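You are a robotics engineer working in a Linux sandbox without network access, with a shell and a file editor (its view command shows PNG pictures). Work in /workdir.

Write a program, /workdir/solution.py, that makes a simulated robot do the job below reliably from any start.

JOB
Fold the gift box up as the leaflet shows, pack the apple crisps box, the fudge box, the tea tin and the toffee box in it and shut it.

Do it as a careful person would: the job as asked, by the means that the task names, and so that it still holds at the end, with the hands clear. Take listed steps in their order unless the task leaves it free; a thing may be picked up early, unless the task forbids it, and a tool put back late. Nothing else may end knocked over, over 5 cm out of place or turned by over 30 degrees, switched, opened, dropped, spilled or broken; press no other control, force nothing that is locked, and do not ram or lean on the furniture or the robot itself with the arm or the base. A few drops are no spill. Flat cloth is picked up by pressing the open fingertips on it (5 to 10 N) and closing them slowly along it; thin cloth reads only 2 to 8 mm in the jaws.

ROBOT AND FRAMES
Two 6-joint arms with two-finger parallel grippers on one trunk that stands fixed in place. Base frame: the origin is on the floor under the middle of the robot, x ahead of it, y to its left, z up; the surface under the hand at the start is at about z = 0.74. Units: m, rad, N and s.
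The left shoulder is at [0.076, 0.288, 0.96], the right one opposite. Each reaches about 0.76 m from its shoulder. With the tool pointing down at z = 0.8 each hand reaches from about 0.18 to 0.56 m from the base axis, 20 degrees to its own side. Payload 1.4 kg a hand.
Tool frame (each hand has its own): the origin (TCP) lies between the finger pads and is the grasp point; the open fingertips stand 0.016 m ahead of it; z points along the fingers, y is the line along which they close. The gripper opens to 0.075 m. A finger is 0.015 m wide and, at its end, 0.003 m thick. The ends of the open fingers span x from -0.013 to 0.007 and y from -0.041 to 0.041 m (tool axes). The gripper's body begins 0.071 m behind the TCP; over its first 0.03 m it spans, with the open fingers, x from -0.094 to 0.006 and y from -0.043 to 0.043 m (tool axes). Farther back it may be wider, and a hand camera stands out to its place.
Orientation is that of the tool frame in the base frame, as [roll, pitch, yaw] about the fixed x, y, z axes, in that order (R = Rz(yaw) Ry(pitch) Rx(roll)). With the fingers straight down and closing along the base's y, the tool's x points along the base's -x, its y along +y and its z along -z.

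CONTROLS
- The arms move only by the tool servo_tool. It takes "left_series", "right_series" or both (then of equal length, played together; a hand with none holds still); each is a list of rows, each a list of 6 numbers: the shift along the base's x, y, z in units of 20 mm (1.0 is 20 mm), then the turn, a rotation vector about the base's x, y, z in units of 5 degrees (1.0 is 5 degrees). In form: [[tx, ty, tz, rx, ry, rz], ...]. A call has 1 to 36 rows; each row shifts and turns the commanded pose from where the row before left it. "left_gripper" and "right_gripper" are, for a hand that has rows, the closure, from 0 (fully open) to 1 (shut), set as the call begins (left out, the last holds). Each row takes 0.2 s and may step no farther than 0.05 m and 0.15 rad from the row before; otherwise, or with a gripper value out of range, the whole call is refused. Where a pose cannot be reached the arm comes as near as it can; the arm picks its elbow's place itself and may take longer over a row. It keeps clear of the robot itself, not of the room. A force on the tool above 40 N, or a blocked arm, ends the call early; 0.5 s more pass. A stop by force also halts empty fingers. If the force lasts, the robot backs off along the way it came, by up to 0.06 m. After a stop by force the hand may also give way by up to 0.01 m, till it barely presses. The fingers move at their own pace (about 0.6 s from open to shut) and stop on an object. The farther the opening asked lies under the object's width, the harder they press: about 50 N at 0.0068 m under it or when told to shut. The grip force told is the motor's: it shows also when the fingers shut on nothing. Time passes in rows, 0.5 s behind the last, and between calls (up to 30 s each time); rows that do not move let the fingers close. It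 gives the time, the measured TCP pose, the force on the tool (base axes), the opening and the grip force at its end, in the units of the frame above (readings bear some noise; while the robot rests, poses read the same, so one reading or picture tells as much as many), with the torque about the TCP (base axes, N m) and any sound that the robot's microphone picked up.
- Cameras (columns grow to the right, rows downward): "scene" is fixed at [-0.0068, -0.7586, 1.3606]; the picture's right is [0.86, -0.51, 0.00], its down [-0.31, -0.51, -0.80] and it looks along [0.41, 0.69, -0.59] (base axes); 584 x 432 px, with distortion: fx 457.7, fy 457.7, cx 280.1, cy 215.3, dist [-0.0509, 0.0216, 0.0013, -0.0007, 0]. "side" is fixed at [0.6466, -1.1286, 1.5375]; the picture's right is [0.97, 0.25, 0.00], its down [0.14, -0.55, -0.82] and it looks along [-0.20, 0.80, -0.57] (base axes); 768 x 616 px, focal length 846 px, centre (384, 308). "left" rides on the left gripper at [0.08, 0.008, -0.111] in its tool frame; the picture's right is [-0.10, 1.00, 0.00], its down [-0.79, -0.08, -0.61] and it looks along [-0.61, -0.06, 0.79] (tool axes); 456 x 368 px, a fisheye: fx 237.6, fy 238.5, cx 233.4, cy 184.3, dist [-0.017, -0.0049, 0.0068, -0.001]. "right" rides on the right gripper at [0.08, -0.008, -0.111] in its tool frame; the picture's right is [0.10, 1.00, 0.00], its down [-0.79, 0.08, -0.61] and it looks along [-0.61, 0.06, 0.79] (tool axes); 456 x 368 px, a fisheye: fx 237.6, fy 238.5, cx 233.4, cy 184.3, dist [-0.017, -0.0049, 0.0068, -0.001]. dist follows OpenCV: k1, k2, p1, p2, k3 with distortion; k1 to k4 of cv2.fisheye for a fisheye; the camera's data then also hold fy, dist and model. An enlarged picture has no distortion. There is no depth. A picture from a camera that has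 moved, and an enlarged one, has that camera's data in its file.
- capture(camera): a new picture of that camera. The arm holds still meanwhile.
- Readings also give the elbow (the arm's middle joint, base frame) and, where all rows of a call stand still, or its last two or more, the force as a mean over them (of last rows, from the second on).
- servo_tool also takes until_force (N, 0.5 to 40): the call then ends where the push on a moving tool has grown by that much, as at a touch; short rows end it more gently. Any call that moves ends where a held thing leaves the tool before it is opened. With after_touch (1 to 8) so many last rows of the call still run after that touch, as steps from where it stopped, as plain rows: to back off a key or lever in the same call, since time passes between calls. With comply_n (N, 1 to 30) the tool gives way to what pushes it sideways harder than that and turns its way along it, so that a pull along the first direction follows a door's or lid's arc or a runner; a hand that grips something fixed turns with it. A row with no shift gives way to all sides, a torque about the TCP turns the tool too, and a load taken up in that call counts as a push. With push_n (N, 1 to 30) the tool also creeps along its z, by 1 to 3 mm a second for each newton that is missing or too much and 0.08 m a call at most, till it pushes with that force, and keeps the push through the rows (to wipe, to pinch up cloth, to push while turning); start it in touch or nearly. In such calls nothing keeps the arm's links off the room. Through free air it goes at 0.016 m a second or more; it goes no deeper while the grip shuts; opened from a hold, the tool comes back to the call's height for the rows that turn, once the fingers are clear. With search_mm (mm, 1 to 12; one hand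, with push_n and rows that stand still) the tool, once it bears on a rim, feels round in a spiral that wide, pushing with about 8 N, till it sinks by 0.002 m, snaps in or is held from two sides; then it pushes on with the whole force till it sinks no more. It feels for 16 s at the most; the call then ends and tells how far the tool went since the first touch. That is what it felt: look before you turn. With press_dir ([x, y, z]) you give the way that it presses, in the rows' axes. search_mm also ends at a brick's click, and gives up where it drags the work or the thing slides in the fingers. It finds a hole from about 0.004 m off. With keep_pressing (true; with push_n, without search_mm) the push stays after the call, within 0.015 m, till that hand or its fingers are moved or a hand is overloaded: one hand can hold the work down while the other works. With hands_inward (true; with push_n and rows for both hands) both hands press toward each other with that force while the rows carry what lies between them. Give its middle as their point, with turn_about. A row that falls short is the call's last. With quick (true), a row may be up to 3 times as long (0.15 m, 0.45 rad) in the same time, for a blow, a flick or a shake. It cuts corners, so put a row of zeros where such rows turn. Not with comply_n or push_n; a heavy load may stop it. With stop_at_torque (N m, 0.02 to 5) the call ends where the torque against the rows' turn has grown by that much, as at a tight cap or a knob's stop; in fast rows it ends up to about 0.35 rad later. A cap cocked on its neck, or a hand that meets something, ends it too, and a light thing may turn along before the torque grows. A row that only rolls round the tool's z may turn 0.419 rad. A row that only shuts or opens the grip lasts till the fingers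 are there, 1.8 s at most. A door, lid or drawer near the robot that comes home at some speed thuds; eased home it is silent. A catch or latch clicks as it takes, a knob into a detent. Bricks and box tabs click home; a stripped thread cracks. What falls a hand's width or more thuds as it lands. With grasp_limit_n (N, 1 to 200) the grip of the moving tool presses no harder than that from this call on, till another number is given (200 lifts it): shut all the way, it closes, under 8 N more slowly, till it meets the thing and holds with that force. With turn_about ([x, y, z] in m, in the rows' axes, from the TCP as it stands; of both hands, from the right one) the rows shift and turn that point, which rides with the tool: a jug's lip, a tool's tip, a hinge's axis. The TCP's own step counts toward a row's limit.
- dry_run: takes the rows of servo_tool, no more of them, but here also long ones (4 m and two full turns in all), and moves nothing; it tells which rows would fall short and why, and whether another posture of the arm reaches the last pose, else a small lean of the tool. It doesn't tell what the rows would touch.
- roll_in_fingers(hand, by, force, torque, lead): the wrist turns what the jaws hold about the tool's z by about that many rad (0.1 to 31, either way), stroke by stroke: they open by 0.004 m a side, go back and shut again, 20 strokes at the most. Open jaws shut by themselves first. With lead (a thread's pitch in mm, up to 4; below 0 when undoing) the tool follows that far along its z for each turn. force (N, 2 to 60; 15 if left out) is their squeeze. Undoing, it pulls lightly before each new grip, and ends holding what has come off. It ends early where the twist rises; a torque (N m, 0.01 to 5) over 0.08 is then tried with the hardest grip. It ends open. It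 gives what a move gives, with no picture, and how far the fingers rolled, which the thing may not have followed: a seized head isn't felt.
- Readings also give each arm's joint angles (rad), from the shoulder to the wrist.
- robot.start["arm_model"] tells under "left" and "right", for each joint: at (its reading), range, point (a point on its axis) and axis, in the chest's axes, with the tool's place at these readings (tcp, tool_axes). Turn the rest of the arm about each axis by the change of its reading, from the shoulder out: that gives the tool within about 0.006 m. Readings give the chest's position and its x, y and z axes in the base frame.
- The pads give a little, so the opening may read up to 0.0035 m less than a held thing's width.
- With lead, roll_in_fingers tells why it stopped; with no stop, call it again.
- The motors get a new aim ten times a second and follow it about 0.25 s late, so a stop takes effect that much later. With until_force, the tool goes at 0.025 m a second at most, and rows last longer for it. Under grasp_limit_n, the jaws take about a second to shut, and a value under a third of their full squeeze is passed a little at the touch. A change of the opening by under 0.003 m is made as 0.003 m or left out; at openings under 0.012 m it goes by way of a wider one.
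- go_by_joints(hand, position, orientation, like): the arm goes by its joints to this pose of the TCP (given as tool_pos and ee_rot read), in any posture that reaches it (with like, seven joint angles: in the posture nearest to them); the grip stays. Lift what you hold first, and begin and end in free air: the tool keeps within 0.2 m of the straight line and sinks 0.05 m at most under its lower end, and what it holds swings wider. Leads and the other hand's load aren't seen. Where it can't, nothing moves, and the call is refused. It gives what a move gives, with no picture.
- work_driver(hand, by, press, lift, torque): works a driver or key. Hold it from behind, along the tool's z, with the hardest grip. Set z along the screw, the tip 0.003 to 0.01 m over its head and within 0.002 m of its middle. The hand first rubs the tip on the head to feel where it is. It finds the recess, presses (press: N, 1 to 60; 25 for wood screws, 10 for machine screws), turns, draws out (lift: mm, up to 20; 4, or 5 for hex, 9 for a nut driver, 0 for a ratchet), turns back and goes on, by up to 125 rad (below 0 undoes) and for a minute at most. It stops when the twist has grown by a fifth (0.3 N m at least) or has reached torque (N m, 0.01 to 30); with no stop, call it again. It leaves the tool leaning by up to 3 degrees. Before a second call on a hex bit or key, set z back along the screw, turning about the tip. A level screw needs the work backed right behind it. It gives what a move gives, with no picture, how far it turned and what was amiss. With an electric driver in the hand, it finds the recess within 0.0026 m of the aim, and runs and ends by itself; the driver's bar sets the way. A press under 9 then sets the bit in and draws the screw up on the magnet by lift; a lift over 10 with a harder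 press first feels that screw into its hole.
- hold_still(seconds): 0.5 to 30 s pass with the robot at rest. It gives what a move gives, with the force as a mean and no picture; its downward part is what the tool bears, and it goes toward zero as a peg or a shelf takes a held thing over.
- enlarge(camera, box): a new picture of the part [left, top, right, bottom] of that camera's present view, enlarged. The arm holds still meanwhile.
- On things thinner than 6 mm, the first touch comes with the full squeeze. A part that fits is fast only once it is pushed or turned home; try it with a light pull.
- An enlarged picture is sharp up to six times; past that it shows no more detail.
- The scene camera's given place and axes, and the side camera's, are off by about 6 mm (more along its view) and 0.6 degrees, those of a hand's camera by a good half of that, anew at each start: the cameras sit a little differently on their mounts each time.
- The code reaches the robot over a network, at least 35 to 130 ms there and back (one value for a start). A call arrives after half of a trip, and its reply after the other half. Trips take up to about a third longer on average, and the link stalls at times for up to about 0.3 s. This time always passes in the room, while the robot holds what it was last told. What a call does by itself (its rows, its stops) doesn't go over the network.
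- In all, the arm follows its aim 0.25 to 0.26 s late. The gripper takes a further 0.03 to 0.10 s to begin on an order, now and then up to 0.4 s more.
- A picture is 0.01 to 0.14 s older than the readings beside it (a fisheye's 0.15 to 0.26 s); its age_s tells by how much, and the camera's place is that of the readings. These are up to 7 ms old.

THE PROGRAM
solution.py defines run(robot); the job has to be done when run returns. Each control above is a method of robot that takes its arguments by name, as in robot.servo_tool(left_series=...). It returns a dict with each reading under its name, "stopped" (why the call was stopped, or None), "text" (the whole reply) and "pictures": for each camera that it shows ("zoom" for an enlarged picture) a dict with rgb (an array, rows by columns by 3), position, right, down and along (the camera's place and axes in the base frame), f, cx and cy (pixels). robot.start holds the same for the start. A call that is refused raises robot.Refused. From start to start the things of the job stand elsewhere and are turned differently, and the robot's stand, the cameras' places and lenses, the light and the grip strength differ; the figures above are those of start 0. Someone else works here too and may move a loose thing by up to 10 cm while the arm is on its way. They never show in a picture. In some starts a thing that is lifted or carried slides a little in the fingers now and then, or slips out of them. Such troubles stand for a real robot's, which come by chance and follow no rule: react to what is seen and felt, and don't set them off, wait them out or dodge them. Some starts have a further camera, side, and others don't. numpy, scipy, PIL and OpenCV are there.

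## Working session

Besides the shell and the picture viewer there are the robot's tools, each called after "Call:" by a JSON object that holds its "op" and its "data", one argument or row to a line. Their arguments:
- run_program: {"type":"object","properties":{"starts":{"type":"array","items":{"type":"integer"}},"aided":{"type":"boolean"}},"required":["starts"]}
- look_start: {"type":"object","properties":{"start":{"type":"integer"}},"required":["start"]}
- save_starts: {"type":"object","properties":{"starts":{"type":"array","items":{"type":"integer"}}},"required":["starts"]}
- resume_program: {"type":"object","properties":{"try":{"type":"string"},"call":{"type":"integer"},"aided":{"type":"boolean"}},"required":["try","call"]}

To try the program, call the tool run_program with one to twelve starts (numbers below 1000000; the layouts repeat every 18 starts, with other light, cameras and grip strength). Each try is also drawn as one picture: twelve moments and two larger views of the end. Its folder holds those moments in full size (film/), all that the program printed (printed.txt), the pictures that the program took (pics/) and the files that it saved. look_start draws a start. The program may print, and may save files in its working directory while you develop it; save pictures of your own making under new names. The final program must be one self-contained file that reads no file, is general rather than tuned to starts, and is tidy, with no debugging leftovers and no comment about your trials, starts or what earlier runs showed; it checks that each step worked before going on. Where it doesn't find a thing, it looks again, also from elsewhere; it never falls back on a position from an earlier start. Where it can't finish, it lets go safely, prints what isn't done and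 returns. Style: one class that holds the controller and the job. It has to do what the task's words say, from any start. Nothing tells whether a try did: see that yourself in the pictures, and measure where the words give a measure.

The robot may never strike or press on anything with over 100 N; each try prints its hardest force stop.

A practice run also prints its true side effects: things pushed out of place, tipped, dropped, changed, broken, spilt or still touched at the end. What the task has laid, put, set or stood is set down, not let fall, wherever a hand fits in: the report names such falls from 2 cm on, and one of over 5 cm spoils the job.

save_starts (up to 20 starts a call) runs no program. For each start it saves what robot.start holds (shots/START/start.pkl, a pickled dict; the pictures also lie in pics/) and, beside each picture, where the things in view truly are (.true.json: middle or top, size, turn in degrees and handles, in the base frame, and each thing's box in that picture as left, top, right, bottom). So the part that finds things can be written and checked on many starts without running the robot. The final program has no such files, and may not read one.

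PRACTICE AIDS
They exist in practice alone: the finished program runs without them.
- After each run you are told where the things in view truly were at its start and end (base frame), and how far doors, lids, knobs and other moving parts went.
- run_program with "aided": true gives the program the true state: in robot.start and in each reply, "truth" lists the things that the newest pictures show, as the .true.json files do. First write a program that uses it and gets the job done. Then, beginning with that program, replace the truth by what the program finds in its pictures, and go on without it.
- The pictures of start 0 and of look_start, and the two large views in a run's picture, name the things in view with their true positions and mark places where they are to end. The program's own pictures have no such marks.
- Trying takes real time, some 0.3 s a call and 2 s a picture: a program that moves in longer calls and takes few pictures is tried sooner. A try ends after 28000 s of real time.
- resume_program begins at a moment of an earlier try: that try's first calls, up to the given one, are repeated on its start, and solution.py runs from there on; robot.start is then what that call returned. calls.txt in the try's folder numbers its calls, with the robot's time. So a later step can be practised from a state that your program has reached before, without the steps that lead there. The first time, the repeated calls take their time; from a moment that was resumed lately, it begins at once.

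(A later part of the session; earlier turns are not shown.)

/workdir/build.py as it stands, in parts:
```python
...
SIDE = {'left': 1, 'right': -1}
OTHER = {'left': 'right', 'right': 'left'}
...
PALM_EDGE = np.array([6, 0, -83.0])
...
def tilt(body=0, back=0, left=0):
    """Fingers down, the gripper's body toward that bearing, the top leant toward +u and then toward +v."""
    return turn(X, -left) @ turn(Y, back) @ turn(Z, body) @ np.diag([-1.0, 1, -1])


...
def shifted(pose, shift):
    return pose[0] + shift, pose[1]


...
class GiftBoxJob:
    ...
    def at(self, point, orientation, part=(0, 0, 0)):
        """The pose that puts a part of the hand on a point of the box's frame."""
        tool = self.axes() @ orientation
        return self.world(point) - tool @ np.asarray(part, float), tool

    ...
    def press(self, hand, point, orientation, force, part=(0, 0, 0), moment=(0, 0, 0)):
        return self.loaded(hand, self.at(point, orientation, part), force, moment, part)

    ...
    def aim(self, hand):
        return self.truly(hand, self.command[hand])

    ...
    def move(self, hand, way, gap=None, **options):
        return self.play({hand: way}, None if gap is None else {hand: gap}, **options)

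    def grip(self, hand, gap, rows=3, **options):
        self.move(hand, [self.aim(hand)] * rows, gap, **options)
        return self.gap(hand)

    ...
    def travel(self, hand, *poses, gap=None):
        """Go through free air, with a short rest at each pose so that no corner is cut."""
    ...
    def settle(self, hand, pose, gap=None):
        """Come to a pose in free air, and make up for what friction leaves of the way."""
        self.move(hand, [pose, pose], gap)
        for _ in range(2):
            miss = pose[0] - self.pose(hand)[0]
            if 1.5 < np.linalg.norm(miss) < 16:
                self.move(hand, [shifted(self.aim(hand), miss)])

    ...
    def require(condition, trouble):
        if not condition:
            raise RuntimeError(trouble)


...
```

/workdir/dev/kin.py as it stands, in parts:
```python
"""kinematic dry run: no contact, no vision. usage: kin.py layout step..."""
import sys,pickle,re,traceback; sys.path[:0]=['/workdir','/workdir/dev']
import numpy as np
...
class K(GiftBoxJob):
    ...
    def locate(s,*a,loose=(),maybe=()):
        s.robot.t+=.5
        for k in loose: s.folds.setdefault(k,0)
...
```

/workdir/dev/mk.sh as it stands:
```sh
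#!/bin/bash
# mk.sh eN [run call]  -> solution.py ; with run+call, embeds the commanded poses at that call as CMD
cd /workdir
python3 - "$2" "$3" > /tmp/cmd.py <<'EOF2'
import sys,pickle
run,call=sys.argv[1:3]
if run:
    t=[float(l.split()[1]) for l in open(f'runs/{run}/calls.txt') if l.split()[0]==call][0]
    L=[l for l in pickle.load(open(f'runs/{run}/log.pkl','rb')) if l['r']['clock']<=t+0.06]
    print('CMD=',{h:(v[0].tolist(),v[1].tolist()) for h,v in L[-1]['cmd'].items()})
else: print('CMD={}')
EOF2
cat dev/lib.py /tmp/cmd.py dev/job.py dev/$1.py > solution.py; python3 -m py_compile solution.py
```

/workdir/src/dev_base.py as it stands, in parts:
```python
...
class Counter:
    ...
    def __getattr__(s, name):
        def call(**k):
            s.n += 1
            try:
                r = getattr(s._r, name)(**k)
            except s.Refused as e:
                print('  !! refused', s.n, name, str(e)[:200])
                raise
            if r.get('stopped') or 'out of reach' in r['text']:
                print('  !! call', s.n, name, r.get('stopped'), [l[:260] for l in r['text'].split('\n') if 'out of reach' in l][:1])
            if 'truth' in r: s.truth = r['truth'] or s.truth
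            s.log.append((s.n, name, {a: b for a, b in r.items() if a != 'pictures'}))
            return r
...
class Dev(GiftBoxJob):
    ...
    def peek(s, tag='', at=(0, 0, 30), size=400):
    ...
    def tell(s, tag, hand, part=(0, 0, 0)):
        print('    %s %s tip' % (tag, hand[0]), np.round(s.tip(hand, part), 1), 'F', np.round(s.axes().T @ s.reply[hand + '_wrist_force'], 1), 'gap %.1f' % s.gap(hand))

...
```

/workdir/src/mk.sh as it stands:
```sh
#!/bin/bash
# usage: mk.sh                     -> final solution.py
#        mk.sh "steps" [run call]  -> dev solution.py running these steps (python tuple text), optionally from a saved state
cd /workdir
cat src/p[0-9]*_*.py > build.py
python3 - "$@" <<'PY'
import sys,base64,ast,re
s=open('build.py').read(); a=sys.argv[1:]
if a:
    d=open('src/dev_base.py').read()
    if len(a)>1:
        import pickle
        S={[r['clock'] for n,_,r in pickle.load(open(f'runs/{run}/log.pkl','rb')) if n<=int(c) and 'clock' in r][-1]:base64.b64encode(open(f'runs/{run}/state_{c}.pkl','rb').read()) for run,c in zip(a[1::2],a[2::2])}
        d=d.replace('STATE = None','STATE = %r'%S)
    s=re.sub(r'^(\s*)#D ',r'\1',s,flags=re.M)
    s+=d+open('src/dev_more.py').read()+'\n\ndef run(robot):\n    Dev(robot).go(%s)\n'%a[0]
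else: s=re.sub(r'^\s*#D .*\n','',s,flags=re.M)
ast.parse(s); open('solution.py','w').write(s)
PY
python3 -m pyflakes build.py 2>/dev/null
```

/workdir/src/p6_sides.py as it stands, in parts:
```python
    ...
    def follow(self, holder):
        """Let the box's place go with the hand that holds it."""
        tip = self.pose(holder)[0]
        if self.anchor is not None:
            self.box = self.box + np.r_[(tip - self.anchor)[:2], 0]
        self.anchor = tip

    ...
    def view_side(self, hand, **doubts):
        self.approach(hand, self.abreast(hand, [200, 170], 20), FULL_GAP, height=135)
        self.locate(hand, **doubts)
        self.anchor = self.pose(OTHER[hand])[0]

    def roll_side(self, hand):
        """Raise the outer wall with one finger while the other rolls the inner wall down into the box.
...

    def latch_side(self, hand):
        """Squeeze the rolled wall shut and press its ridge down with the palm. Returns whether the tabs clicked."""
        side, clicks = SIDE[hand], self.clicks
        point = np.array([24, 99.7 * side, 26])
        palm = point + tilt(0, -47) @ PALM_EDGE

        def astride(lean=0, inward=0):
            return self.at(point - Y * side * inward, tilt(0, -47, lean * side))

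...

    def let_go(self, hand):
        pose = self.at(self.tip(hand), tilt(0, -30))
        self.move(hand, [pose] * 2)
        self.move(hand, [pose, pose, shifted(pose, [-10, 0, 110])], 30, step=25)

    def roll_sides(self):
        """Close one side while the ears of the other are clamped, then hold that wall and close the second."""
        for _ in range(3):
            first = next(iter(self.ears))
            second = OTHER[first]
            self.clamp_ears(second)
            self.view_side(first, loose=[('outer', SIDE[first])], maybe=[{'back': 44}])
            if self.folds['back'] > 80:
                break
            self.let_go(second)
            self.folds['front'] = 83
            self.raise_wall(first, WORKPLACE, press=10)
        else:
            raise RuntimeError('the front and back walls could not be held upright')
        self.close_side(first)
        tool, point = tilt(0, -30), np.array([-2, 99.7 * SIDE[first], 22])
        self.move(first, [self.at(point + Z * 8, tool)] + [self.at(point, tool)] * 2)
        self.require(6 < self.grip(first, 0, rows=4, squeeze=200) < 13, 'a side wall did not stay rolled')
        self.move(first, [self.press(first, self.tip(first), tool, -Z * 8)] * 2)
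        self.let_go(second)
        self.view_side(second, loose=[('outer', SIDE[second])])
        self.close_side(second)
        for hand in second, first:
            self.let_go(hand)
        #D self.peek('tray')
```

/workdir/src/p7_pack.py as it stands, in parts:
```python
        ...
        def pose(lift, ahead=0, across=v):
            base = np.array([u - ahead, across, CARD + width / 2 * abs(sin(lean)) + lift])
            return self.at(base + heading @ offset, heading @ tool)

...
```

```bash
cd /workdir && cp -r src bak/src100 && cat src/p4_items.py src/p7_pack.py src/p8_run.py
```

```text
    # ---------------------------------------------------------------- the items

    def hand_for(self, name):
        place = np.r_[self.items[name][:2], 0]
        return 'left' if place[1] + self.local(place)[1] > 0 else 'right'

    def neighbours(self, name):
        return [place[:2] for other, place in self.items.items() if other != name]

    def fits(self, hand, name, pose):
        """Whether the arm reaches a pose at an item, with the hand's body clear of the table and the other items."""
        hull = pose[0] + HULL[HULL[:, 2] < 0] @ pose[1].T
        floor = np.where(cdist(hull[:, :2], self.neighbours(name)).min(axis=1) < 85, 40, 10)
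        return (hull[:, 2] > floor).all() and self.room(hand, pose).min() > 0

    def grasp(self, hand, name):
        """The most upright pose that has the jaws round an item's long sides, or None where none is in reach."""
        x, y, heading = self.items[name]
        inward = np.degrees(np.arctan2(y - SHOULDER[hand][1], x)) - 30 * SIDE[hand]
        options = itertools.product((0, 180), (0, -15, 15), range(-48, 49, 8), (0, -8, 8))
        costs = {(flip + twist, back, left): abs(back) / 45 + (twist / 20) ** 2 + (left / 12) ** 2
                 + 0.05 * (1 - cos(heading + flip - inward)) for flip, twist, back, left in options}
        for (twist, back, left), cost in sorted(costs.items(), key=lambda option: option[1]):
            tip = np.array([x, y, max(6, ITEMS[name][0][2] - 16 - 9 * min(cost, 1))])
            pose = tip, turn(Z, heading + twist) @ tilt(0, back, left)
            if cost < 1.05 and self.fits(hand, name, pose):
                return pose
        return None

    def touch(self, hand, name):
        """The most upright pose in reach that has the fingertips on an item's top."""
        place = self.items[name][:2]
        away = unit(place - SHOULDER[hand][:2])
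        for nearer, lean in itertools.product((0, 8, 14), range(20, 59, 2)):
            pose = (np.r_[place - away * nearer, ITEMS[name][0][2]],
                    turn(Z, np.degrees(np.arctan2(away[1], away[0]))) @ tilt(-90 * SIDE[hand], -lean))
            if self.fits(hand, name, pose):
                return pose
        raise RuntimeError('the %s is out of reach' % name)

    def space(self, name, places):
        """How clear of the blank and of the other items this item would be at these places."""
        rim = self.placed(self.frames(self.box, self.folds), RIM_HALF, RIM)[:, :2]
        return min(cdist(places, rim).min() + 30, cdist(places, self.neighbours(name)).min(), 105)

    def drag(self, hand, name):
        """Draw an item that lies too far off toward the robot, with the fingertips on its top."""
        pose, place = self.touch(hand, name), self.items[name][:2]
        home = unit((SHOULDER[hand] - pose[0]) * [1, 1, 0])
        paths = [np.outer(np.linspace(0, 110, 12), turn(Z, angle) @ home) for angle in (0, 15, -15, 30, -30, 45, -45)]
        path = max(paths, key=lambda path: self.space(name, place + path[2:, :2])
                   - max(0, abs(place[1] + path[-1, 1]) - 480))
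        self.move(hand, [shifted(pose, Z * 15)] * 3, 0, squeeze=200)
        self.move(hand, [self.loaded(hand, shifted(pose, shift), self.axes().T @ (unit(path[-1]) - Z * 3))
                         for shift in (path[0], path[0], *path, path[-1])], step=10)
        self.move(hand, [shifted(pose, path[-1] + Z * lift) for lift in (0, 40)])
        self.items[name] = self.items[name] + path[-1]

    def pick(self, hand, name):
        """Close in on an item by sight, grip it and lift it. Returns the hand's pose in the item's frame."""
        near = False
        for _ in range(16):
            expected = self.items[name]
            pose = self.grasp(hand, name) or self.touch(hand, name)
            self.approach(hand, backed(pose, 45 if near else 120), FULL_GAP, height=45)
            misfit = self.sight(name, [self.look(hand)])
            if not near and misfit > 0.14:
                self.scout(name)
            if not (near and misfit < 0.08 and np.linalg.norm((self.items[name] - expected)[:2]) < 15):
                near = misfit < 0.1
                continue
            near, pose = False, self.grasp(hand, name)
            if not pose:
                self.drag(hand, name)
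                continue
            self.move(hand, [backed(pose, 35)] * 2)
            self.settle(hand, pose)
            while self.gap(hand) - self.grip(hand, 0, rows=7, squeeze=ITEM_SQUEEZE) > 3:
                pass
            if self.holds(hand, name) and self.sight(name, [self.look(hand)]) < 0.14:
                tip, tool = self.pose(hand)
                heading = turn(Z, self.items[name][2])
                offset = heading.T @ (tip - np.r_[self.items[name][:2], 0])
                if abs(offset[0]) < 16 and offset[2] < pose[0][2] + 10:
                    self.travel(hand, backed(pose, -45 / pose[1][2, 2]))
                    return offset * [1, 0, 1], heading.T @ tool
            self.grip(hand, FULL_GAP)
            self.move(hand, [backed(pose, 60)])
        raise RuntimeError('the %s could not be picked up' % name)

    def holds(self, hand, name):
        return -5 < self.gap(hand) - ITEMS[name][0][1] < 13

    def park(self, name):
        """Set an item down at the side, clear of the folding and easy to take again."""
        for _ in range(4):
            hand = self.hand_for(name)
            pose = self.grasp(hand, name)
            if abs(self.items[name][1]) > 420 and pose and pose[1][2, 2] < -cos(10):
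                return
            offset, tool = self.pick(hand, name)
            options = []
            for x in np.arange(max(300, self.first_place[0] - 60), 521, 15):
                for y, heading in itertools.product((445, 475), (-55, -30, 0, 125, 150, 180)):
                    place = np.array([x, y * SIDE[hand], heading * SIDE[hand]])
                    pose = np.r_[place[:2], 0] + turn(Z, place[2]) @ offset, turn(Z, place[2]) @ tool
                    space, strain = self.space(name, [place[:2]]), max(0, -self.room(hand, pose).min())
                    options.append((x / 50 + y / 100 - space + 300 * strain + cos(2 * heading), place, pose))
            _, place, pose = min(options, key=lambda option: option[0])
            self.travel(hand, shifted(pose, Z * 45))
            if self.holds(hand, name):
                self.move(hand, [shifted(pose, Z * 10), shifted(pose, -Z), shifted(pose, -Z)])
                self.grip(hand, FULL_GAP)
                self.items[name] = place
            self.travel(hand, backed(self.aim(hand), 110), gap=FULL_GAP)
            if self.sight(name, [self.look(hand)]) > 0.1:
                self.scout(name)
        self.require(abs(self.items[name][1]) > 400, 'the %s could not be set aside' % name)

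    def clear_table(self):
        for hand in SIDE:
            names = [name for name in ITEMS if self.hand_for(name) == hand]
            for name in sorted(names, key=lambda name: np.linalg.norm(self.items[name][:2] - SHOULDER[hand][:2])):
                self.park(name)
            self.rest(hand)

    # ---------------------------------------------------------------- packing

    def over_box(self, hand):
        """A pose from which the hand's camera looks into the box."""
        return self.at([-35, 60 * SIDE[hand], 135], tilt(-90 * SIDE[hand], -10))

    def beside_box(self, hand):
        return shifted(self.over_box(hand), self.axes() @ Y * 250 * SIDE[hand])

    def share_seen(self, view, name, centre):
        """How much of the picture round a point of the box has an item's colour."""
        points = centre + np.mgrid[-24:25:3, -36:37:3, 0:1].reshape(3, -1).T
        pixels = self.project(view, self.eye(view), points @ self.axes().T + self.world([0, 0, 0]))
        return self.sample(np.float32(self.coloured(view, name)), pixels).mean()

    def stow(self, hand, name, u, v, lean):
        """Take an item and set it down in the box, its length along v. Returns whether it got there."""
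        side, (_, width, height) = SIDE[hand], ITEMS[name][0]
        offset, tool = self.pick(hand, name)
        heading = turn(Y, lean) @ turn(Z, -90 * side * np.sign(-tool[0, 0]))

        def pose(lift, ahead=0, across=v):
            base = np.array([u - ahead, across, CARD + width / 2 * abs(sin(lean)) + lift])
            return self.at(base + heading @ offset, heading @ tool)

        self.travel(hand, pose(45, u + 30, 300 * side))
        if self.holds(hand, name):
            self.travel(hand, pose(75, u + 30, 200 * side), pose(75, max(0, u - 20)))
        if not self.holds(hand, name):
            return False
        self.settle(hand, pose(66, max(0, u - 27)))
        self.move(hand, [pose(35, max(0, u - 32)), pose(10), pose(-1), pose(-1)], step=12)
        #D self.peek('set down'); self.tell('down', hand)
        self.require((self.pose(hand)[0] - pose(0)[0])[2] < 14, 'the %s did not go into the box' % name)
        self.grip(hand, width + 7)
        self.move(hand, [backed(self.aim(hand), 95)], step=20)
        return True

    def pack_items(self):
        """Two rows of two. The row by the lid comes first, with the hand leant away from the lid."""
        taken = []
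        for hand in SIDE:
            self.approach(hand, self.beside_box(hand), FULL_GAP, height=100)
        self.travel('left', self.over_box('left'))
        self.locate('left')
        self.travel('left', self.beside_box('left'))
        for index, name in enumerate(ITEMS):
            u, lean = (35, -18) if index < 2 else (-21, -5)
            for _ in range(4):
                hand = self.hand_for(name)
                near = SIDE[hand] if index % 2 == 0 else -np.sign(taken[-1])
                v = near * (45 if near == SIDE[hand] else 33)
                stowed = self.stow(hand, name, u, v, lean)
                self.travel(hand, self.over_box(hand), gap=FULL_GAP)
                self.locate(hand)
                seen = self.share_seen(self.look(hand), name, np.array([u, v, ITEMS[name][0][2]]))
                #D print('  seen', name, seen); self.peek('packed')
                self.travel(hand, self.beside_box(hand))
                if stowed or seen > 0.1:
                    break
                self.scout(name)
            else:
                raise RuntimeError('the %s could not be packed' % name)
            taken.append(v)

    # ---------------------------------------------------------------- the lid

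    def wing_pose(self, hand, wing, lid=0, away=(0, 0, 0)):
        """The jaws round the hand's own wing, with the wing and the lid folded so far."""
        crease = LID_CREASE + Y * 92.5 * SIDE[hand]
        pose = self.at(crease + [-44, 0, 83] + np.multiply(away, [1, SIDE[hand], 1]), tilt(0, -26))
        return self.hinged(self.hinged(pose, crease, Z * SIDE[hand], wing - 90), LID_CREASE, -Y, lid)

    def fold_wings(self):
        """Both hands fold the wings in and bring the lid down by them till they dip into the box."""
        for hand in SIDE:
            for _ in range(3):
                self.travel(hand, self.beside_box(hand), gap=FULL_GAP)
                self.travel(hand, backed(self.wing_pose(hand, 0), 90))
                self.locate(hand, loose=['lid'])
                pose = self.wing_pose(hand, 0, self.folds['lid'] + self.folds['back'] - 90)
                self.move(hand, [backed(pose, 50)] * 2, 40, step=25)
                self.settle(hand, pose)
                if 1.3 < self.grip(hand, 0, rows=4, squeeze=200) < 5:
                    break
                self.move(hand, [pose, pose, backed(pose, 90)], 40)
            else:
                raise RuntimeError('a wing was missed')
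        origin, ways = self.box, {hand: [] for hand in SIDE}
        for share in np.linspace(0, 1, 17):
            self.box = origin + (np.array([435, 0, 0]) - origin) * share
            for hand, way in ways.items():
                way.append(self.wing_pose(hand, 94 * share))
        for hand, way in ways.items():
            way += way[-1:] + [self.loaded(hand, self.wing_pose(hand, 94, lid), -Z * 2, -Y * 0.15)
                               for lid in (*range(4, 51, 4), 51, 51)]
        self.require(self.play(ways) and min(map(self.gap, SIDE)) > 1.3, 'the wings could not be folded')
        self.folds.update({'lid': 50, ('wing', 1): 90, ('wing', -1): 90})
        #D self.peek('wings')

    def leave_wing(self, hand):
        self.move(hand, [self.wing_pose(hand, 92, 51)] * 3, 10)
        self.move(hand, [self.wing_pose(hand, 92, 51, away) for away in
                         ((0, 0, 14), (-2, 0, 27), (-2, 0, 27), (-2, 30, 28), (0, 70, 28))])

    def prop(self, out, lift=0, force=0):
        """The left fingers laid over the side wall, so that the wing comes to rest on them."""
        return self.abreast('left', [85, 63 + lift] + out * arc(36), 54, 0, (0, -force), u=-49, back=-18)

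    def hook(self, slope, out=0):
        """The left fingers under the flap, which rises from the lid's crease at this slope."""
        u, _, z = LID_CREASE + 141 * (Z * sin(slope) - X * cos(slope))
        return self.abreast('left', [66 + out, z - 12], 54, u=u, back=-18)

    def lift_lid(self):
        """Raise a lid that has sunk with its flap outside the box."""
        self.approach('left', self.hook(20, 110), FULL_GAP, height=110)
        self.locate('left', loose=['lid'], maybe=[{'flap': 0}, {'flap': 55}])
        self.travel('left', self.hook(4, 80), gap=0)
        self.move('left', [self.hook(4)] * 2 + [self.hook(slope) for slope in (*range(8, 45, 4), 44, 44)], step=12)
        self.folds['lid'] = 48
        #D self.peek('lid lifted')

    def on_lid(self, lid, flap):
        """Two points of the box's frame at one distance from the flap's crease: on the flap and on the lid."""
        def along(angle):
            return Z * cos(angle) - X * sin(angle)

        crease = LID_CREASE + [0, -55, 2.5] + LID_LENGTH * along(lid)
        return (crease + 36 * along(lid + flap) + 1.5 * along(lid + flap - 90),
                crease - 36 * along(lid) + 1.5 * along(lid - 90))

    def tuck_flap(self, first):
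        """The right hand folds the flap between its fingertips, while the left keeps the lid from sinking."""
        def tool(lean):
            return turn(Y, -lean) @ tilt(90, 0, -22)

        def one(lid, flap, force):
            return self.press('right', self.on_lid(lid, flap)[0], tool(2), -Z * force, fingertip(tool(2), -X, 64))

        def both(lid, flap, force):
            return self.press('right', sum(self.on_lid(lid, flap)) / 2, tool(lid + flap / 2 - 90), -Z * force)

        def rear(lid, lean, gap, force):
            return self.press('right', self.on_lid(lid, 0)[1], tool(lean), -Z * force, fingertip(tool(lean), X, gap))

        self.travel('right', shifted(one(54, 0, 0), Z * 40 - Y * 125), gap=FULL_GAP)
        self.locate('right', loose=['lid'])
        self.travel('right', shifted(one(36, 0, 0), Z * 15 - Y * 60), shifted(one(36, 0, 0), Z * 15), gap=64)
        self.move('right', [one(lid, 0, 0) for lid in (38, 42, 46)] + [one(49, 0, 1.5)] * 2, step=12)
        #D self.peek('lid held')
        if first:
            self.leave_wing('left')
        else:
            self.move('left', [self.hook(36), self.hook(36, 80)])
        seen_from_right = self.box
        self.travel('left', self.prop(90), gap=FULL_GAP)
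        self.locate('left', loose=['lid'])
        self.move('left', [self.prop(60, 4)] * 3, 0, step=25)
        self.move('left', [self.prop(20, 4), self.prop(0, 4), self.prop(0, 4)] + [self.prop(0, 0, 10)] * 2, step=12)
        way_out, self.box = [self.prop(0, 2), self.prop(70)], seen_from_right
        #D self.peek('propped'); self.tell('at', 'left')
        self.move('right', [one(54, flap, 5) for flap in (0, 15, 30, 45, 60, 60)], step=12)
        for flap in (72, 86, 100, 112, 121):
            self.move('right', [both(54, flap, 7)] * 3, np.linalg.norm(np.subtract(*self.on_lid(54, flap))), step=12)
        #D self.peek('flap')
        self.move('right', [both(54, flap, 3)] * 2)
        self.move('left', way_out, step=20)
        self.move('right', [both(lid, flap, 4) for lid in (60, 60, 66, 66, 72, 72)], step=8)
        #D self.peek('carried')
        self.move('right', [rear(73, 25, 40, 4)])
        self.move('right', [rear(75, 10, 60, 4)] * 2, 60)
        self.move('right', [rear(lid, 10, 60, 4) for lid in (80, 85, 90)] + [rear(90, 10, 60, 10)] * 3)
        self.move('right', [rear(90, 10, 60, 0), shifted(rear(90, 10, 60, 0), Z * 80)], step=20)
        #D self.peek('shut')

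    def shut_lid(self):
        self.fold_wings()
        self.leave_wing('right')
        self.move('right', [shifted(self.aim('right'), [0, -20, 60])], step=30)
        for attempt in range(4):
            if attempt:
                self.lift_lid()
            self.tuck_flap(attempt == 0)
            self.rest('left', height=110)
            self.approach('right', self.at([0, -190, 110], tilt(90, -5, -25)), FULL_GAP, height=110)
            self.folds.update(lid=88, flap=88)
            self.locate('right', loose=['lid'], maybe=[{'lid': 70, 'flap': flap} for flap in (0, 55)])
            if self.folds['lid'] > 80:
                return self.rest('right', height=110)
        raise RuntimeError('the lid did not stay shut')

    # ---------------------------------------------------------------- the job

    def withdraw(self):
        """Set down an item that is still held, open both hands and lift them clear."""
        for hand in SIDE:
            try:
                if 30 < self.gap(hand) < 60 and self.reply[hand + '_grip_force'] > 2:
                    tip, tool = self.pose(hand)
                    self.move(hand, [(tip * [1, 1, 0] + Z * 12, tool)], step=10)
                self.move(hand, [self.pose(hand)] * 3, min(self.gap(hand) + 20, FULL_GAP))
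                self.move(hand, [self.raised(self.aim(hand), 150)])
            except self.robot.Refused as refusal:
                print('The %s hand could not be drawn back: %s' % (hand, refusal))

    def run(self):
        steps = [('find the blank and the items', self.survey),
                 ('set the items aside', self.clear_table),
                 ('fold the back ears', self.back_ears),
                 ('fold the back wall', self.back_wall),
                 ('fold the front wall', self.front_wall),
                 ('fold the front ears', self.front_ears),
                 ('crease the side walls', self.prepare_sides),
                 ('roll and latch the side walls', self.roll_sides),
                 ('pack the items', self.pack_items),
                 ('shut the lid', self.shut_lid)]
        for index, (_, step) in enumerate(steps):
            try:
                step()
            except (RuntimeError, self.robot.Refused) as trouble:
                self.withdraw()
                print('Stopped: %s. Not done: %s.' % (trouble, ', '.join(what for what, _ in steps[index:])))
                return
        print('The box is folded, packed and shut.')


def run(robot):
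    GiftBoxJob(robot).run()
```

```bash
cd /workdir && cat src/p3_survey.py src/p5_walls.py
```

```text
    # ---------------------------------------------------------------- getting about and looking round

    @staticmethod
    def raised(pose, height):
        """The pose, lifted till all of the hand is above that height."""
        return shifted(pose, Z * max(0, height - (pose[0] + HULL @ pose[1].T)[:, 2].min()))

    def approach(self, hand, pose, gap=None, height=90):
        """Go up, across above the height, and down to a pose in free air."""
        self.travel(hand, self.raised(self.aim(hand), height), self.raised(pose, height), pose, gap=gap)

    def rest(self, hand, height=90):
        self.approach(hand, (np.array([310, 370 * SIDE[hand], 190.0]), tilt()), height=height)

    def survey(self):
        """Find the blank, calibrate both arms and the cameras against it, and find the items."""
        views = [self.view(*shot) for shot in self.robot.start['pictures'].items()]
        self.box = self.search(views, np.arange(-48, 49, 3))
        for hand in SIDE:
            self.rest(hand)
        for _ in range(3):
            views = []
            for hand, side in SIDE.items():
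                for body, back, left, height, u in CALIBRATION_POSES:
                    tool = tilt(body * side, back, left * side)
                    target = np.clip(self.world([u, 0, 0]), [0, -80, 0], [440, 80, 0])
                    tip = np.maximum(target + tool[:, 2] * height / tool[2, 2], [270, -np.inf, 0])
                    self.travel(hand, (tip, tool), gap=FULL_GAP)
                    views.append(self.look(hand))
                self.rest(hand)
            views = [view for view in views + [self.look('scene')] if self.resect(view)]
            if len(views) > 18 and np.percentile(self.adjust(views), 85) < 4.5:
                break
            self.box = self.search([self.look(camera) for camera in ('scene', *SIDE)], np.arange(-60, 61, 3))
        else:
            raise RuntimeError('the blank was not found')
        self.first_place = self.box.copy()
        for name in ITEMS:
            if self.sight(name, views) > 0.1:
                self.scout(name)

    def locate(self, *cameras, loose=(), maybe=()):
        """Find the box anew, and the angles of the loose folds, from where these cameras now are.

        Other states that the folds may be in are tried as well."""
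        def best(boxes):
            starts = [{**self.folds, **{key: self.folds.get(key, 0) + more for key in loose}}
                      for more in ((0, -14, 14, -28) if loose else (0,))] + [{**self.folds, **state} for state in maybe]
            return max((self.align(views, box, start, [10, 10, 4], [1, 0.003], loose)
                        for box in boxes for start in starts), key=lambda trial: trial[3])

        views = [self.look(camera) for camera in cameras]
        fit = best([self.box])
        if fit[3] < 85:
            views += [self.look(camera) for camera in ('scene', *SIDE) if camera not in cameras]
            fit = best([self.box, self.search(views, self.box[2] + np.arange(-30, 31, 3))])
            self.require(fit[3] > 70, 'the box was lost from view')
        #D self.report(views, fit, loose)
        self.box, self.folds = fit[:2]

    def sight(self, name, views):
        """Note where an item shows best in these pictures. Returns the misfit."""
        place, misfit = min((self.spot(view, name) for view in views), key=lambda found: found[1])
        if misfit < 0.14:
            self.items[name] = place
        return misfit

    def scout(self, name):
        """Look for an item all over the table, from one place after another."""
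        views = [self.look('scene')]
        for hand, side in SIDE.items():
            for x, y, body, back, left in ((330, 380, 0, 0, 0), (450, 380, 0, -30, 0), (360, 280, -75, -10, 25)):
                if self.sight(name, views) > 0.08:
                    pose = np.array([x, y * side, 230.0]), tilt(body * side, back, left * side)
                    self.approach(hand, pose, FULL_GAP)
                    views.append(self.look(hand))
            self.rest(hand)
        self.require(self.sight(name, views) < 0.14, 'the %s was not found' % name)

    # ---------------------------------------------------------------- holding the box

    def within_reach(self, hand, point, body, back, left=0):
        """The orientation, leant toward the robot by as much as it takes to reach the point."""
        while back > -36 and self.room(hand, self.at(point, tilt(body, back, left)))[12] < 0.05:
            back -= 3
        return tilt(body, back, left)

    def hold(self, hand, point, orientation, force=(0, 0, -15), look=True):
        """Press the shut fingertips on the card."""
        self.approach(hand, backed(self.at(point, orientation), 125), FULL_GAP if look else 0)
        if look:
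            self.locate(hand)
        pose = self.at(point, orientation)
        way = [backed(pose, 125), backed(pose, 10), pose, pose]
        self.move(hand, way + [self.loaded(hand, pose, force)] * 3, 0, squeeze=200)

    def unhold(self, hand):
        pose = self.pose(hand)
        self.move(hand, [pose, pose, backed(pose, 110)])

    # ---------------------------------------------------------------- back ears and back wall

    def crease_back_ear(self, hand):
        """Lift a flat ear by the friction of one pad on its edge, get under it and lay it right over."""
        side, holder = SIDE[hand], OTHER[hand]
        hinge, out = np.array([87, EAR_CREASE * side, 0]), Y * side
        spot = [85, -49 * side, 4]
        self.hold(holder, spot, self.within_reach(holder, spot, 0, -10, -22 * side), look=False)
        tool = self.within_reach(hand, hinge + out * 40, 0, -8, 10 * side)
        pad = fingertip(tool, out, 45)
        self.approach(hand, self.at(hinge + out * 68 + Z * 110, tool, pad), FULL_GAP)
        self.locate(hand)

        def push(angle, radius, inward=0, onward=0, down=0):
            along, across = out * cos(angle) + Z * sin(angle), Z * cos(angle) - out * sin(angle)
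            return self.press(hand, hinge + radius * along, turn(X, -side * max(0, angle - 100) / 12) @ tool,
                              onward * across - inward * along - Z * down, pad)

        self.move(hand, [shifted(push(0, 68), Z * 12)] * 2, 45, step=25)
        self.move(hand, [push(2, 68)] + [push(0, 68, down=6)] * 2 + [push(0, 58, down=3)] * 2
                  + [push(0, EAR_LENGTH, force, down=3.5) for force in (1.7, 3.3, 5, 5)])
        self.move(hand, [push(angle, EAR_LENGTH, 4, 1.5) for angle in range(0, 57, 4)], step=6)
        #D self.peek('ear up')
        self.move(hand, [push(50, 62), push(30, 77), push(3, 71), push(5, EAR_LENGTH)], step=12)
        way = [push(angle, np.interp(angle, [0, 45], [EAR_LENGTH, 42]), 0, 0.5 + angle / 80)
               for angle in range(10, 161, 6)]
        self.move(hand, way + [push(168, 40, 0, 4)] + [push(171, 40, 0, 7)] * 3, step=10)
        #D self.peek('ear over')
        self.move(hand, [shifted(push(angle, 48), self.axes() @ out * 5) for angle in range(165, 60, -12)]
                  + [push(45, 90), push(60, 125)], step=20)
        self.folds['back ear', side] = 90
        self.unhold(holder)
        self.rest(holder)
        #D self.peek('ear free')

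    def ear_pose(self, hand, wall, lean, aside=0):
        """The jaws round the hand's own back ear, with the back wall at that angle."""
        u, z = 34 * arc(wall) + 35 * arc(wall + 90)
        return self.at(BACK_CREASE + [u, (EAR_CREASE + aside) * SIDE[hand], z], tilt(0, lean))

    def ear_lean(self, hand, most):
        """The farthest lean toward the lid at which the hand can take its ear, clear of the wing."""
        wall = self.folds.get('back', 0)
        lean = min(most, 42 - 0.85 * wall)
        while lean > -30 and self.room(hand, self.ear_pose(hand, wall, lean)).min() < 0.02:
            lean -= 3
        return lean

    def take_ear(self, hand, most=24):
        """Pinch the back ear, so that the wall turns as the tool does. Returns whether the ear is in the jaws."""
        pose = self.ear_pose(hand, self.folds.get('back', 0), self.ear_lean(hand, most))
        self.approach(hand, backed(pose, 100), FULL_GAP, height=135)
        self.locate(hand, loose=['back'] if self.folds.get('back') else [])
        wall, lean = self.folds.get('back', 0), self.ear_lean(hand, most)
        pose = self.ear_pose(hand, wall, lean)
        self.move(hand, [backed(pose, 70)] + [backed(pose, 35)] * 2, 46, step=25)
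        self.settle(hand, pose)
        if 1.3 < self.grip(hand, 0, rows=4, squeeze=200) < 5:
            self.ears[hand] = wall, lean
            return True
        self.move(hand, [pose, pose, backed(pose, 70)], 46)
        return False

    def swing(self, hand, goal, place=None, press=2):
        """Turn the back wall by the pinched ear, and then slide the box to another place."""
        (start, lean), origin, way = self.ears[hand], self.box, []

        def pose(wall, force):
            held = self.ear_pose(hand, wall, lean + start - wall)
            moment = np.clip(wall / 60, 0, 0.25) - force * (BACK_CREASE - self.local(held[0]))[0] / 1000
            return self.loaded(hand, held, -Z * force, -Y * moment * (goal >= start and force < 5))

        way += [pose(wall, 2) for wall in np.linspace(start, goal, int(abs(goal - start) / 6) + 2)]
        if place is not None:
            shift = place - origin
            for share in np.linspace(0, 1, int(max(np.linalg.norm(shift[:2]) / 13, abs(shift[2]) / 3)) + 2):
                self.box = origin + shift * share
                way.append(pose(goal, 1))
        self.require(self.move(hand, way + [pose(goal, press)] * 2), 'the back wall did not turn')
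        self.ears[hand], self.folds['back'] = (goal, lean + start - goal), goal
        self.require(self.gap(hand) > 1.3, 'the back ear slipped out of the fingers')

    def leave_ear(self, hand, nudge=False):
        """Let go of a back ear; with a nudge inward, so that it does not stand over the side panel's crease."""
        wall, lean = self.ears.pop(hand)
        pose = self.pose(hand)
        self.move(hand, [pose] * 2, step=20)
        self.grip(hand, 26, rows=1)
        if nudge:
            wall, lean = self.folds['back'], lean + wall - self.folds['back']
            pose = self.ear_pose(hand, wall, lean, -6)
            self.move(hand, [self.ear_pose(hand, wall, lean, -19)] * 3 + [pose], step=10)
        self.move(hand, [shifted(backed(pose, 40), Z * 10), shifted(backed(pose, 80), Z * 40)], step=25)

    def stand_back_ear(self, hand):
        for _ in range(3):
            self.crease_back_ear(hand)
            if self.take_ear(hand, -8):
                return
        raise RuntimeError('a back ear could not be lifted')

    def back_ears(self):
        """Stand both back ears up, and by the first of them pull the blank straight in front of the robot."""
        def strain(hand):
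            return max(np.linalg.norm((self.world([87, v * SIDE[hand], 0]) - SHOULDER[who])[:2])
                       for who, v in ((hand, 150), (OTHER[hand], -50)))

        first = min(SIDE, key=strain)
        self.stand_back_ear(first)
        self.swing(first, 0, np.array([self.first_place[0] - 15, 0, 0]), press=1)
        self.leave_ear(first)
        self.locate(first)
        self.rest(first)
        self.stand_back_ear(OTHER[first])
        self.leave_ear(OTHER[first])

    def hand_over(self, hand):
        """Take the back wall by this hand's ear, and free the other hand."""
        self.require(self.take_ear(hand) or self.take_ear(hand), 'a back ear was missed')
        if OTHER[hand] in self.ears:
            self.leave_ear(OTHER[hand], nudge=self.folds['back'] > 60)

    def raise_wall(self, hand, place, press=2):
        """Bring the back wall upright by its ears, hand over hand. Returns the hand that holds it.

        As the lid rises it clears the leaflet, and the box moves out from the robot to its place."""
        for _ in range(6):
            self.hand_over(hand)
            wall, lean = self.ears[hand]
            top = min(93, wall + lean + 44)
            if wall < 30:
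                self.swing(hand, min(top, 36), np.minimum(place, [self.first_place[0] + 105, 0, 0]))
            self.swing(hand, top, place if top > 55 else None, press if top == 93 else 2)
            #D self.peek('stroke')
            if top == 93:
                return hand
            hand = OTHER[hand]
        raise RuntimeError('the back wall could not be raised')

    def back_wall(self):
        """Crease the back wall, so that it stays half up."""
        place = np.array([min(self.first_place[0] + 160, 424), -10, -10])
        hand = 'left' if self.tip('left')[1] < -self.tip('right')[1] else 'right'
        for _ in range(2):
            hand = self.raise_wall(hand, place)
            self.rest(OTHER[hand], height=130)
            self.swing(hand, 56)
            self.leave_ear(hand)
            self.folds['back'] = 44
            self.locate(hand, loose=['back'])
            if self.folds['back'] > 35:
                return self.rest(hand, height=130)
        raise RuntimeError('the back wall did not stay up')

    # ---------------------------------------------------------------- front wall and front ears

    def crease_front(self):
        """Pin the front wall to the table and tip the rest of the box up by a back ear, so that the crease gives."""
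        self.hand_over('left')
        self.hold('right', [-79, -45, 4], tilt(90, -12, -28), (0, 0, -17))
        held = self.pose('left')

        def tipped(angle, force):
            onward = Z * cos(angle) - X * sin(angle)
            return self.loaded('left', self.hinged(held, FRONT_CREASE, -Y, angle), force * onward)

        self.move('left', [tipped(angle, min(angle / 3, 3)) for angle in (*range(0, 61, 5), 60, 60)])
        #D self.peek('tipped'); self.tell('at', 'left')
        self.move('left', [tipped(angle, angle / 15 - 2) for angle in range(55, 29, -5)])
        self.unhold('right')
        self.move('left', [tipped(angle, -1) for angle in (*range(25, -1, -5), 0)])
        self.leave_ear('left')
        self.folds['front'] = 26

    def overfold(self):
        """While the left hand holds the floor, lay the front wall right over, so that it will stand upright."""
        tool, low = tilt(105, -22, -25), np.clip(self.folds['front'] - 22, 4, 30)

        def push(angle, radius, force=0):
            along, onward = Z * sin(angle) - X * cos(angle), Z * cos(angle) + X * sin(angle)
            return self.press('right', FRONT_CREASE - Y * 66 + radius * along, tool, force * onward,
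                              fingertip(tool, -X, 40) + 5 * X)

        self.hold('left', [16, 2, 4], tilt(-55, 9, 35), (-3, 0, -22), look=False)
        self.approach('right', shifted(push(low, 72), Z * 45), 40)
        self.move('right', [push(low, 72)] * 2, step=20)
        self.move('right', [push(angle, np.interp(angle - low, [0, 55], [60, 48]),
                                 np.interp(angle, [15, 40, 120, 136, 168], [0, 3, 4.5, 5, 9]))
                            for angle in np.arange(low, 169, 7)]
                  + [push(176, 48, force) for force in (12, 15, 15, 15)], step=12)
        #D self.peek('overfolded'); self.tell('at', 'right')
        self.move('right', [push(angle, 48, max(0, angle - 95) / 7) for angle in range(170, 69, -10)]
                  + [shifted(push(65, 50), Z * 45)], step=20)
        self.unhold('left')
        self.folds.update({'front': 85, ('front ear', 1): -38, ('front ear', -1): -38})

    def front_wall(self):
        flat = [{'front': angle, ('front ear', 1): 0, ('front ear', -1): 0} for angle in (0, 30, 60)]
        for _ in range(5):
            if self.folds.get('front', 0) < 18:
                self.crease_front()
                view = self.at([-110, -85, 130], tilt(95, -10, -25))
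            else:
                self.overfold()
                view = self.at([-25, -80, 135], tilt(95, 12, -25))
            self.approach('right', view, FULL_GAP, height=110)
            self.locate('right', loose=['front'], maybe=flat)
            if self.folds['front'] > 76:
                self.folds['front'] = min(self.folds['front'], 90)
                return self.rest('right')
        raise RuntimeError('the front wall could not be raised')

    def tuck_front_ear(self, hand):
        """Sweep the ear round with one finger and squeeze it on to the front wall."""
        side, ear = SIDE[hand], ('front ear', SIDE[hand])

        def push(angle, gap, force=1):
            tool = tilt(-90 * side, np.interp(angle, [-55, 30], [12, 0]), 22 * side)
            v, u = np.interp(angle, [90, 150], [43, 37]) * arc(angle)
            point = [u - 65 - 4 * max(0, cos(angle)), side * (EAR_CREASE + v), 43]
            onward = X * cos(angle) - Y * side * sin(angle)
            return self.press(hand, point, tool, force * (angle < 125) * onward, fingertip(tool, X, gap) - 9 * X)

        for attempt in range(4):
            self.approach(hand, shifted(push(-55, 45, 0), Z * 80), FULL_GAP, height=120)
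            self.locate(hand, maybe=[{ear: 91}] if attempt else [])
            if self.folds[ear] > 0:
                return
            self.move(hand, [shifted(push(-55, 45, 0), Z * 40)] * 2, 45, step=25)
            self.move(hand, [push(-55, 45, 0)] * 2 + [push(angle, 45) for angle in range(-45, 106, 10)])
            self.move(hand, [push(120, 34), push(130, 34)], 34)
            self.move(hand, [push(150, 18), push(178, 3), push(178, 3)], 0, squeeze=200)
            doubled = 3.4 < self.gap(hand) < 12
            #D self.peek('tucked')
            self.move(hand, [shifted(push(130, 34, 0), Z * lift) for lift in (0, 20, 50)], 34)
            if doubled:
                self.folds[ear] = 91
                return
        raise RuntimeError('a front ear could not be folded in')

    def front_ears(self):
        """Each hand folds its own front ear in, while the other holds the floor down."""
        for hand in 'right', 'left':
            side = SIDE[OTHER[hand]]
            self.hold(OTHER[hand], [0, 50 * side, 4], tilt(0, -20, 14 * side), (0, 0, -22), look=False)
            self.tuck_front_ear(hand)
            self.unhold(OTHER[hand])
```

```bash
cd /workdir && for d in runs/099_start* runs/100_start*; do f=$(ls -tr $d/state_*.pkl $d/peek_* 2>/dev/null| head -1); l=$(ls -t $d/* -d | head -1); echo "$d first $(date -r $f +%H:%M:%S) last $(date -r $l +%H:%M:%S) calls $(wc -l < $d/calls.txt) $(tail -1 $d/calls.txt | cut -c1-50) pics $(ls $d/pics | wc -l)"; done; nproc
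```

```text
runs/099_start1 first 16:33:52 last 17:37:09 calls 893 893 1331.7 s enlarge pics 484
runs/099_start10 first 16:34:30 last 17:46:21 calls 979 979 1558.6 s enlarge pics 532
runs/099_start11 first 16:35:01 last 16:57:55 calls 356 356 651.6 s enlarge pics 166
runs/099_start12 first 16:34:28 last 17:22:14 calls 674 674 1123.1 s servo_tool pics 322
runs/099_start13 first 16:38:16 last 16:57:00 calls 415 415 733.4 s enlarge pics 210
runs/099_start15 first 16:34:05 last 16:42:26 calls 259 259 444.1 s enlarge pics 150
runs/099_start16 first 16:34:07 last 17:19:16 calls 648 648 1114.2 s servo_tool pics 302
runs/099_start17 first 16:34:20 last 17:26:34 calls 691 691 987.7 s enlarge pics 416
runs/099_start2 first 16:34:58 last 17:30:16 calls 710 710 1074.9 s enlarge pics 422
runs/099_start3 first 16:34:06 last 16:53:05 calls 339 339 611.3 s enlarge pics 158
runs/099_start4 first 16:35:05 last 17:16:23 calls 641 641 1031.1 s enlarge pics 308
runs/099_start6 first 16:34:29 last 17:18:39 calls 686 686 1086.8 s servo_tool pics 318
runs/100_start11 first 18:05:48 last 18:49:40 calls 691 691 1018.5 s enlarge pics 410
runs/100_start15 first 18:05:48 last 18:43:12 calls 689 689 1142.3 s servo_tool pics 310
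runs/100_start17 first 18:05:45 last 18:48:47 calls 687 687 992.2 s enlarge pics 410
runs/100_start2 first 18:05:47 last 18:42:31 calls 672 672 1131.0 s servo_tool pics 308
2
```

```bash
cd /workdir && cat > /tmp/e.py <<'E'
import sys; sys.path[:0]=['/workdir/dev']; from ed import *
cut('p6_sides.py','    def latch_side(self, hand):','    def let_go(self, hand):','''    def latch_side(self, hand, clamped):
        """Squeeze the rolled wall shut and press its ridge down with the palm. Returns whether the tabs clicked.

        A clamp on the far ears leans the front and back walls in, where they would jam the inner wall's ends,
        so it is opened while the palm presses."""
        side, holder, clicks = SIDE[hand], OTHER[hand], self.clicks
        point, hold = np.array([24, 99.7 * side, 26]), self.aim(holder)
        palm = point + tilt(0, -47) @ PALM_EDGE

        def astride(lean=0, inward=0):
            return self.at(point - Y * side * inward, tilt(0, -47, lean * side))

        def pressing(force, moment=0):
            return self.press(hand, [*palm[:2], 68.5], tilt(0, -47), [1, 0, -force], PALM_EDGE, -Y * moment)

        self.move(hand, [astride(12 - 1.2 * inward, inward) for inward in (10, 8, 6, 4, 2, 0, 0)], 0, squeeze=7)
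        for harder in 0, 4:
            for _ in range(3):
                self.move(hand, [astride(lean) for lean in (5, 12, 12, 5, 0, 0)], 0, squeeze=25)
                if self.gap(hand) < 10.5:
                    break
            #D self.peek('squeezed'); self.tell('at', hand)
            if not 6 < self.gap(hand) < 16:
                break
            self.move(hand, [astride(), astride(), pressing(2), pressing(5), pressing(9)], 13)
            self.move(hand, [pressing(10 + harder)] * 4, 0, squeeze=11 + harder)
            slack = self.pose(holder)
            if clamped:
                self.move(holder, [slack] * 2)
                self.grip(holder, 13)
            #D self.peek('eased'); self.tell('at', hand, PALM_EDGE); self.tell('holder', holder)
            # Shut jaws bring the tabs over their slots, but their friction takes up the palm's force
            # unless a moment levers the palm down about the fingertips.
            for force, moment, gap in ((14, 0.5, None), (19, 1, None), (22, 1.2, None), (18, 0.2, 13),
                                       (18, 0.6, 0), (22, 1.2, None), (20, 0.2, 13)):
                if self.clicks == clicks:
                    self.move(hand, [pressing(force + harder, moment)] * 4, gap, squeeze=11 + harder)
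                    #D self.peek('pressed %d' % force); self.tell('at', hand, PALM_EDGE)
            if self.clicks > clicks:
                self.move(hand, [pressing(force) for force in (8, 8, 8, 13, 18, 18)], 14)
            elif clamped:
                self.move(holder, [slack] * 4, 0, squeeze=200)
                self.move(holder, [hold] * 2)
            self.move(hand, [astride()] * 3)
            if self.clicks > clicks:
                break
        self.grip(hand, 30, rows=2, squeeze=200)
        #D self.peek('latched %s' % (self.clicks - clicks))
        return self.clicks > clicks

    def close_side(self, hand, clamped=False):
        side = SIDE[hand]
        states = [{('outer', side): outer, ('ridge', side): ridge, ('inner', side): inner}
                  for outer, ridge, inner in ((90, 85, 95), (52, 43, 58), (50, 55, 3))]
        for _ in range(4):
            if self.roll_side(hand) and self.latch_side(hand, clamped):
                return self.folds.update(states[0])
            self.move(hand, [shifted(self.aim(hand), [-20, 0, 110])], 44, step=20)
            self.follow(OTHER[hand])
            self.view_side(hand, maybe=states)
        raise RuntimeError('the tabs of a side wall did not click')

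''')
sub('p6_sides.py','self.close_side(first)\n','self.close_side(first, clamped=True)\n')
sub('p7_pack.py','''        self.settle(hand, pose(66, max(0, u - 27)))
        self.move(hand, [pose(35, max(0, u - 32)), pose(10), pose(-1), pose(-1)], step=12)
        #D self.peek('set down'); self.tell('down', hand)
        self.require((self.pose(hand)[0] - pose(0)[0])[2] < 14, 'the %s did not go into the box' % name)
''','''        for _ in range(3):
            self.settle(hand, pose(66, max(0, u - 27)))
            self.move(hand, [pose(35, max(0, u - 32)), pose(10), pose(-1), pose(-1)], step=12)
            #D self.peek('set down'); self.tell('down', hand)
            if (self.pose(hand)[0] - pose(0)[0])[2] < 14:
                break
            self.travel(hand, pose(75, max(0, u - 20)))
            self.locate(hand)
        else:
            raise RuntimeError('the %s did not go into the box' % name)
''')
sub('dev_base.py',"            s.n += 1\n","            s.n += 1\n            if s.n == 800: raise RuntimeError('dev limit')\n")
E
python3 /tmp/e.py && bash src/mk.sh && python3 dev/kin.py 16 prepare_sides,roll_sides 2>&1 | tail -15; grep -n "gap" runs/099_start*/printed.txt | grep -A0 "squeezed" | awk '{print $NF, $(NF-1)}' | sort | uniq -c | sort -k1 -n -r | head -40
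```

```text
    119 -- --
     12 2.2 9.0
     10 2.3 9.0
      9 2.4 9.0
      5 2.3 13.0
      5 2.2 13.0
      4 2.4 13.2
      4 2.3 12.8
      3 2.2 9.2
      3 2.2 8.9
      3 2.2 8.8
      3 2.2 12.9
      2 9.0 8.5
      2 2.4 9.3
      2 2.4 15.6
      2 2.4 12.9
      2 2.3 8.7
      2 2.3 15.9
      2 2.2 15.8
      2 2.2 15.5
      2 2.2 13.2
      1 9.2 8.5
      1 9.1 8.5
      1 8.7 8.4
      1 24.3 8.4
      1 23.5 8.5
      1 23.3 8.5
      1 23.2 8.5
      1 21.2 8.6
      1 20.7 8.4
      1 2.4 8.7
      1 2.4 16.5
      1 2.4 15.9
      1 2.4 15.0
      1 2.4 13.5
      1 2.3 9.2
      1 2.3 9.1
      1 2.3 8.9
      1 2.3 17.1
      1 2.3 16.6
```

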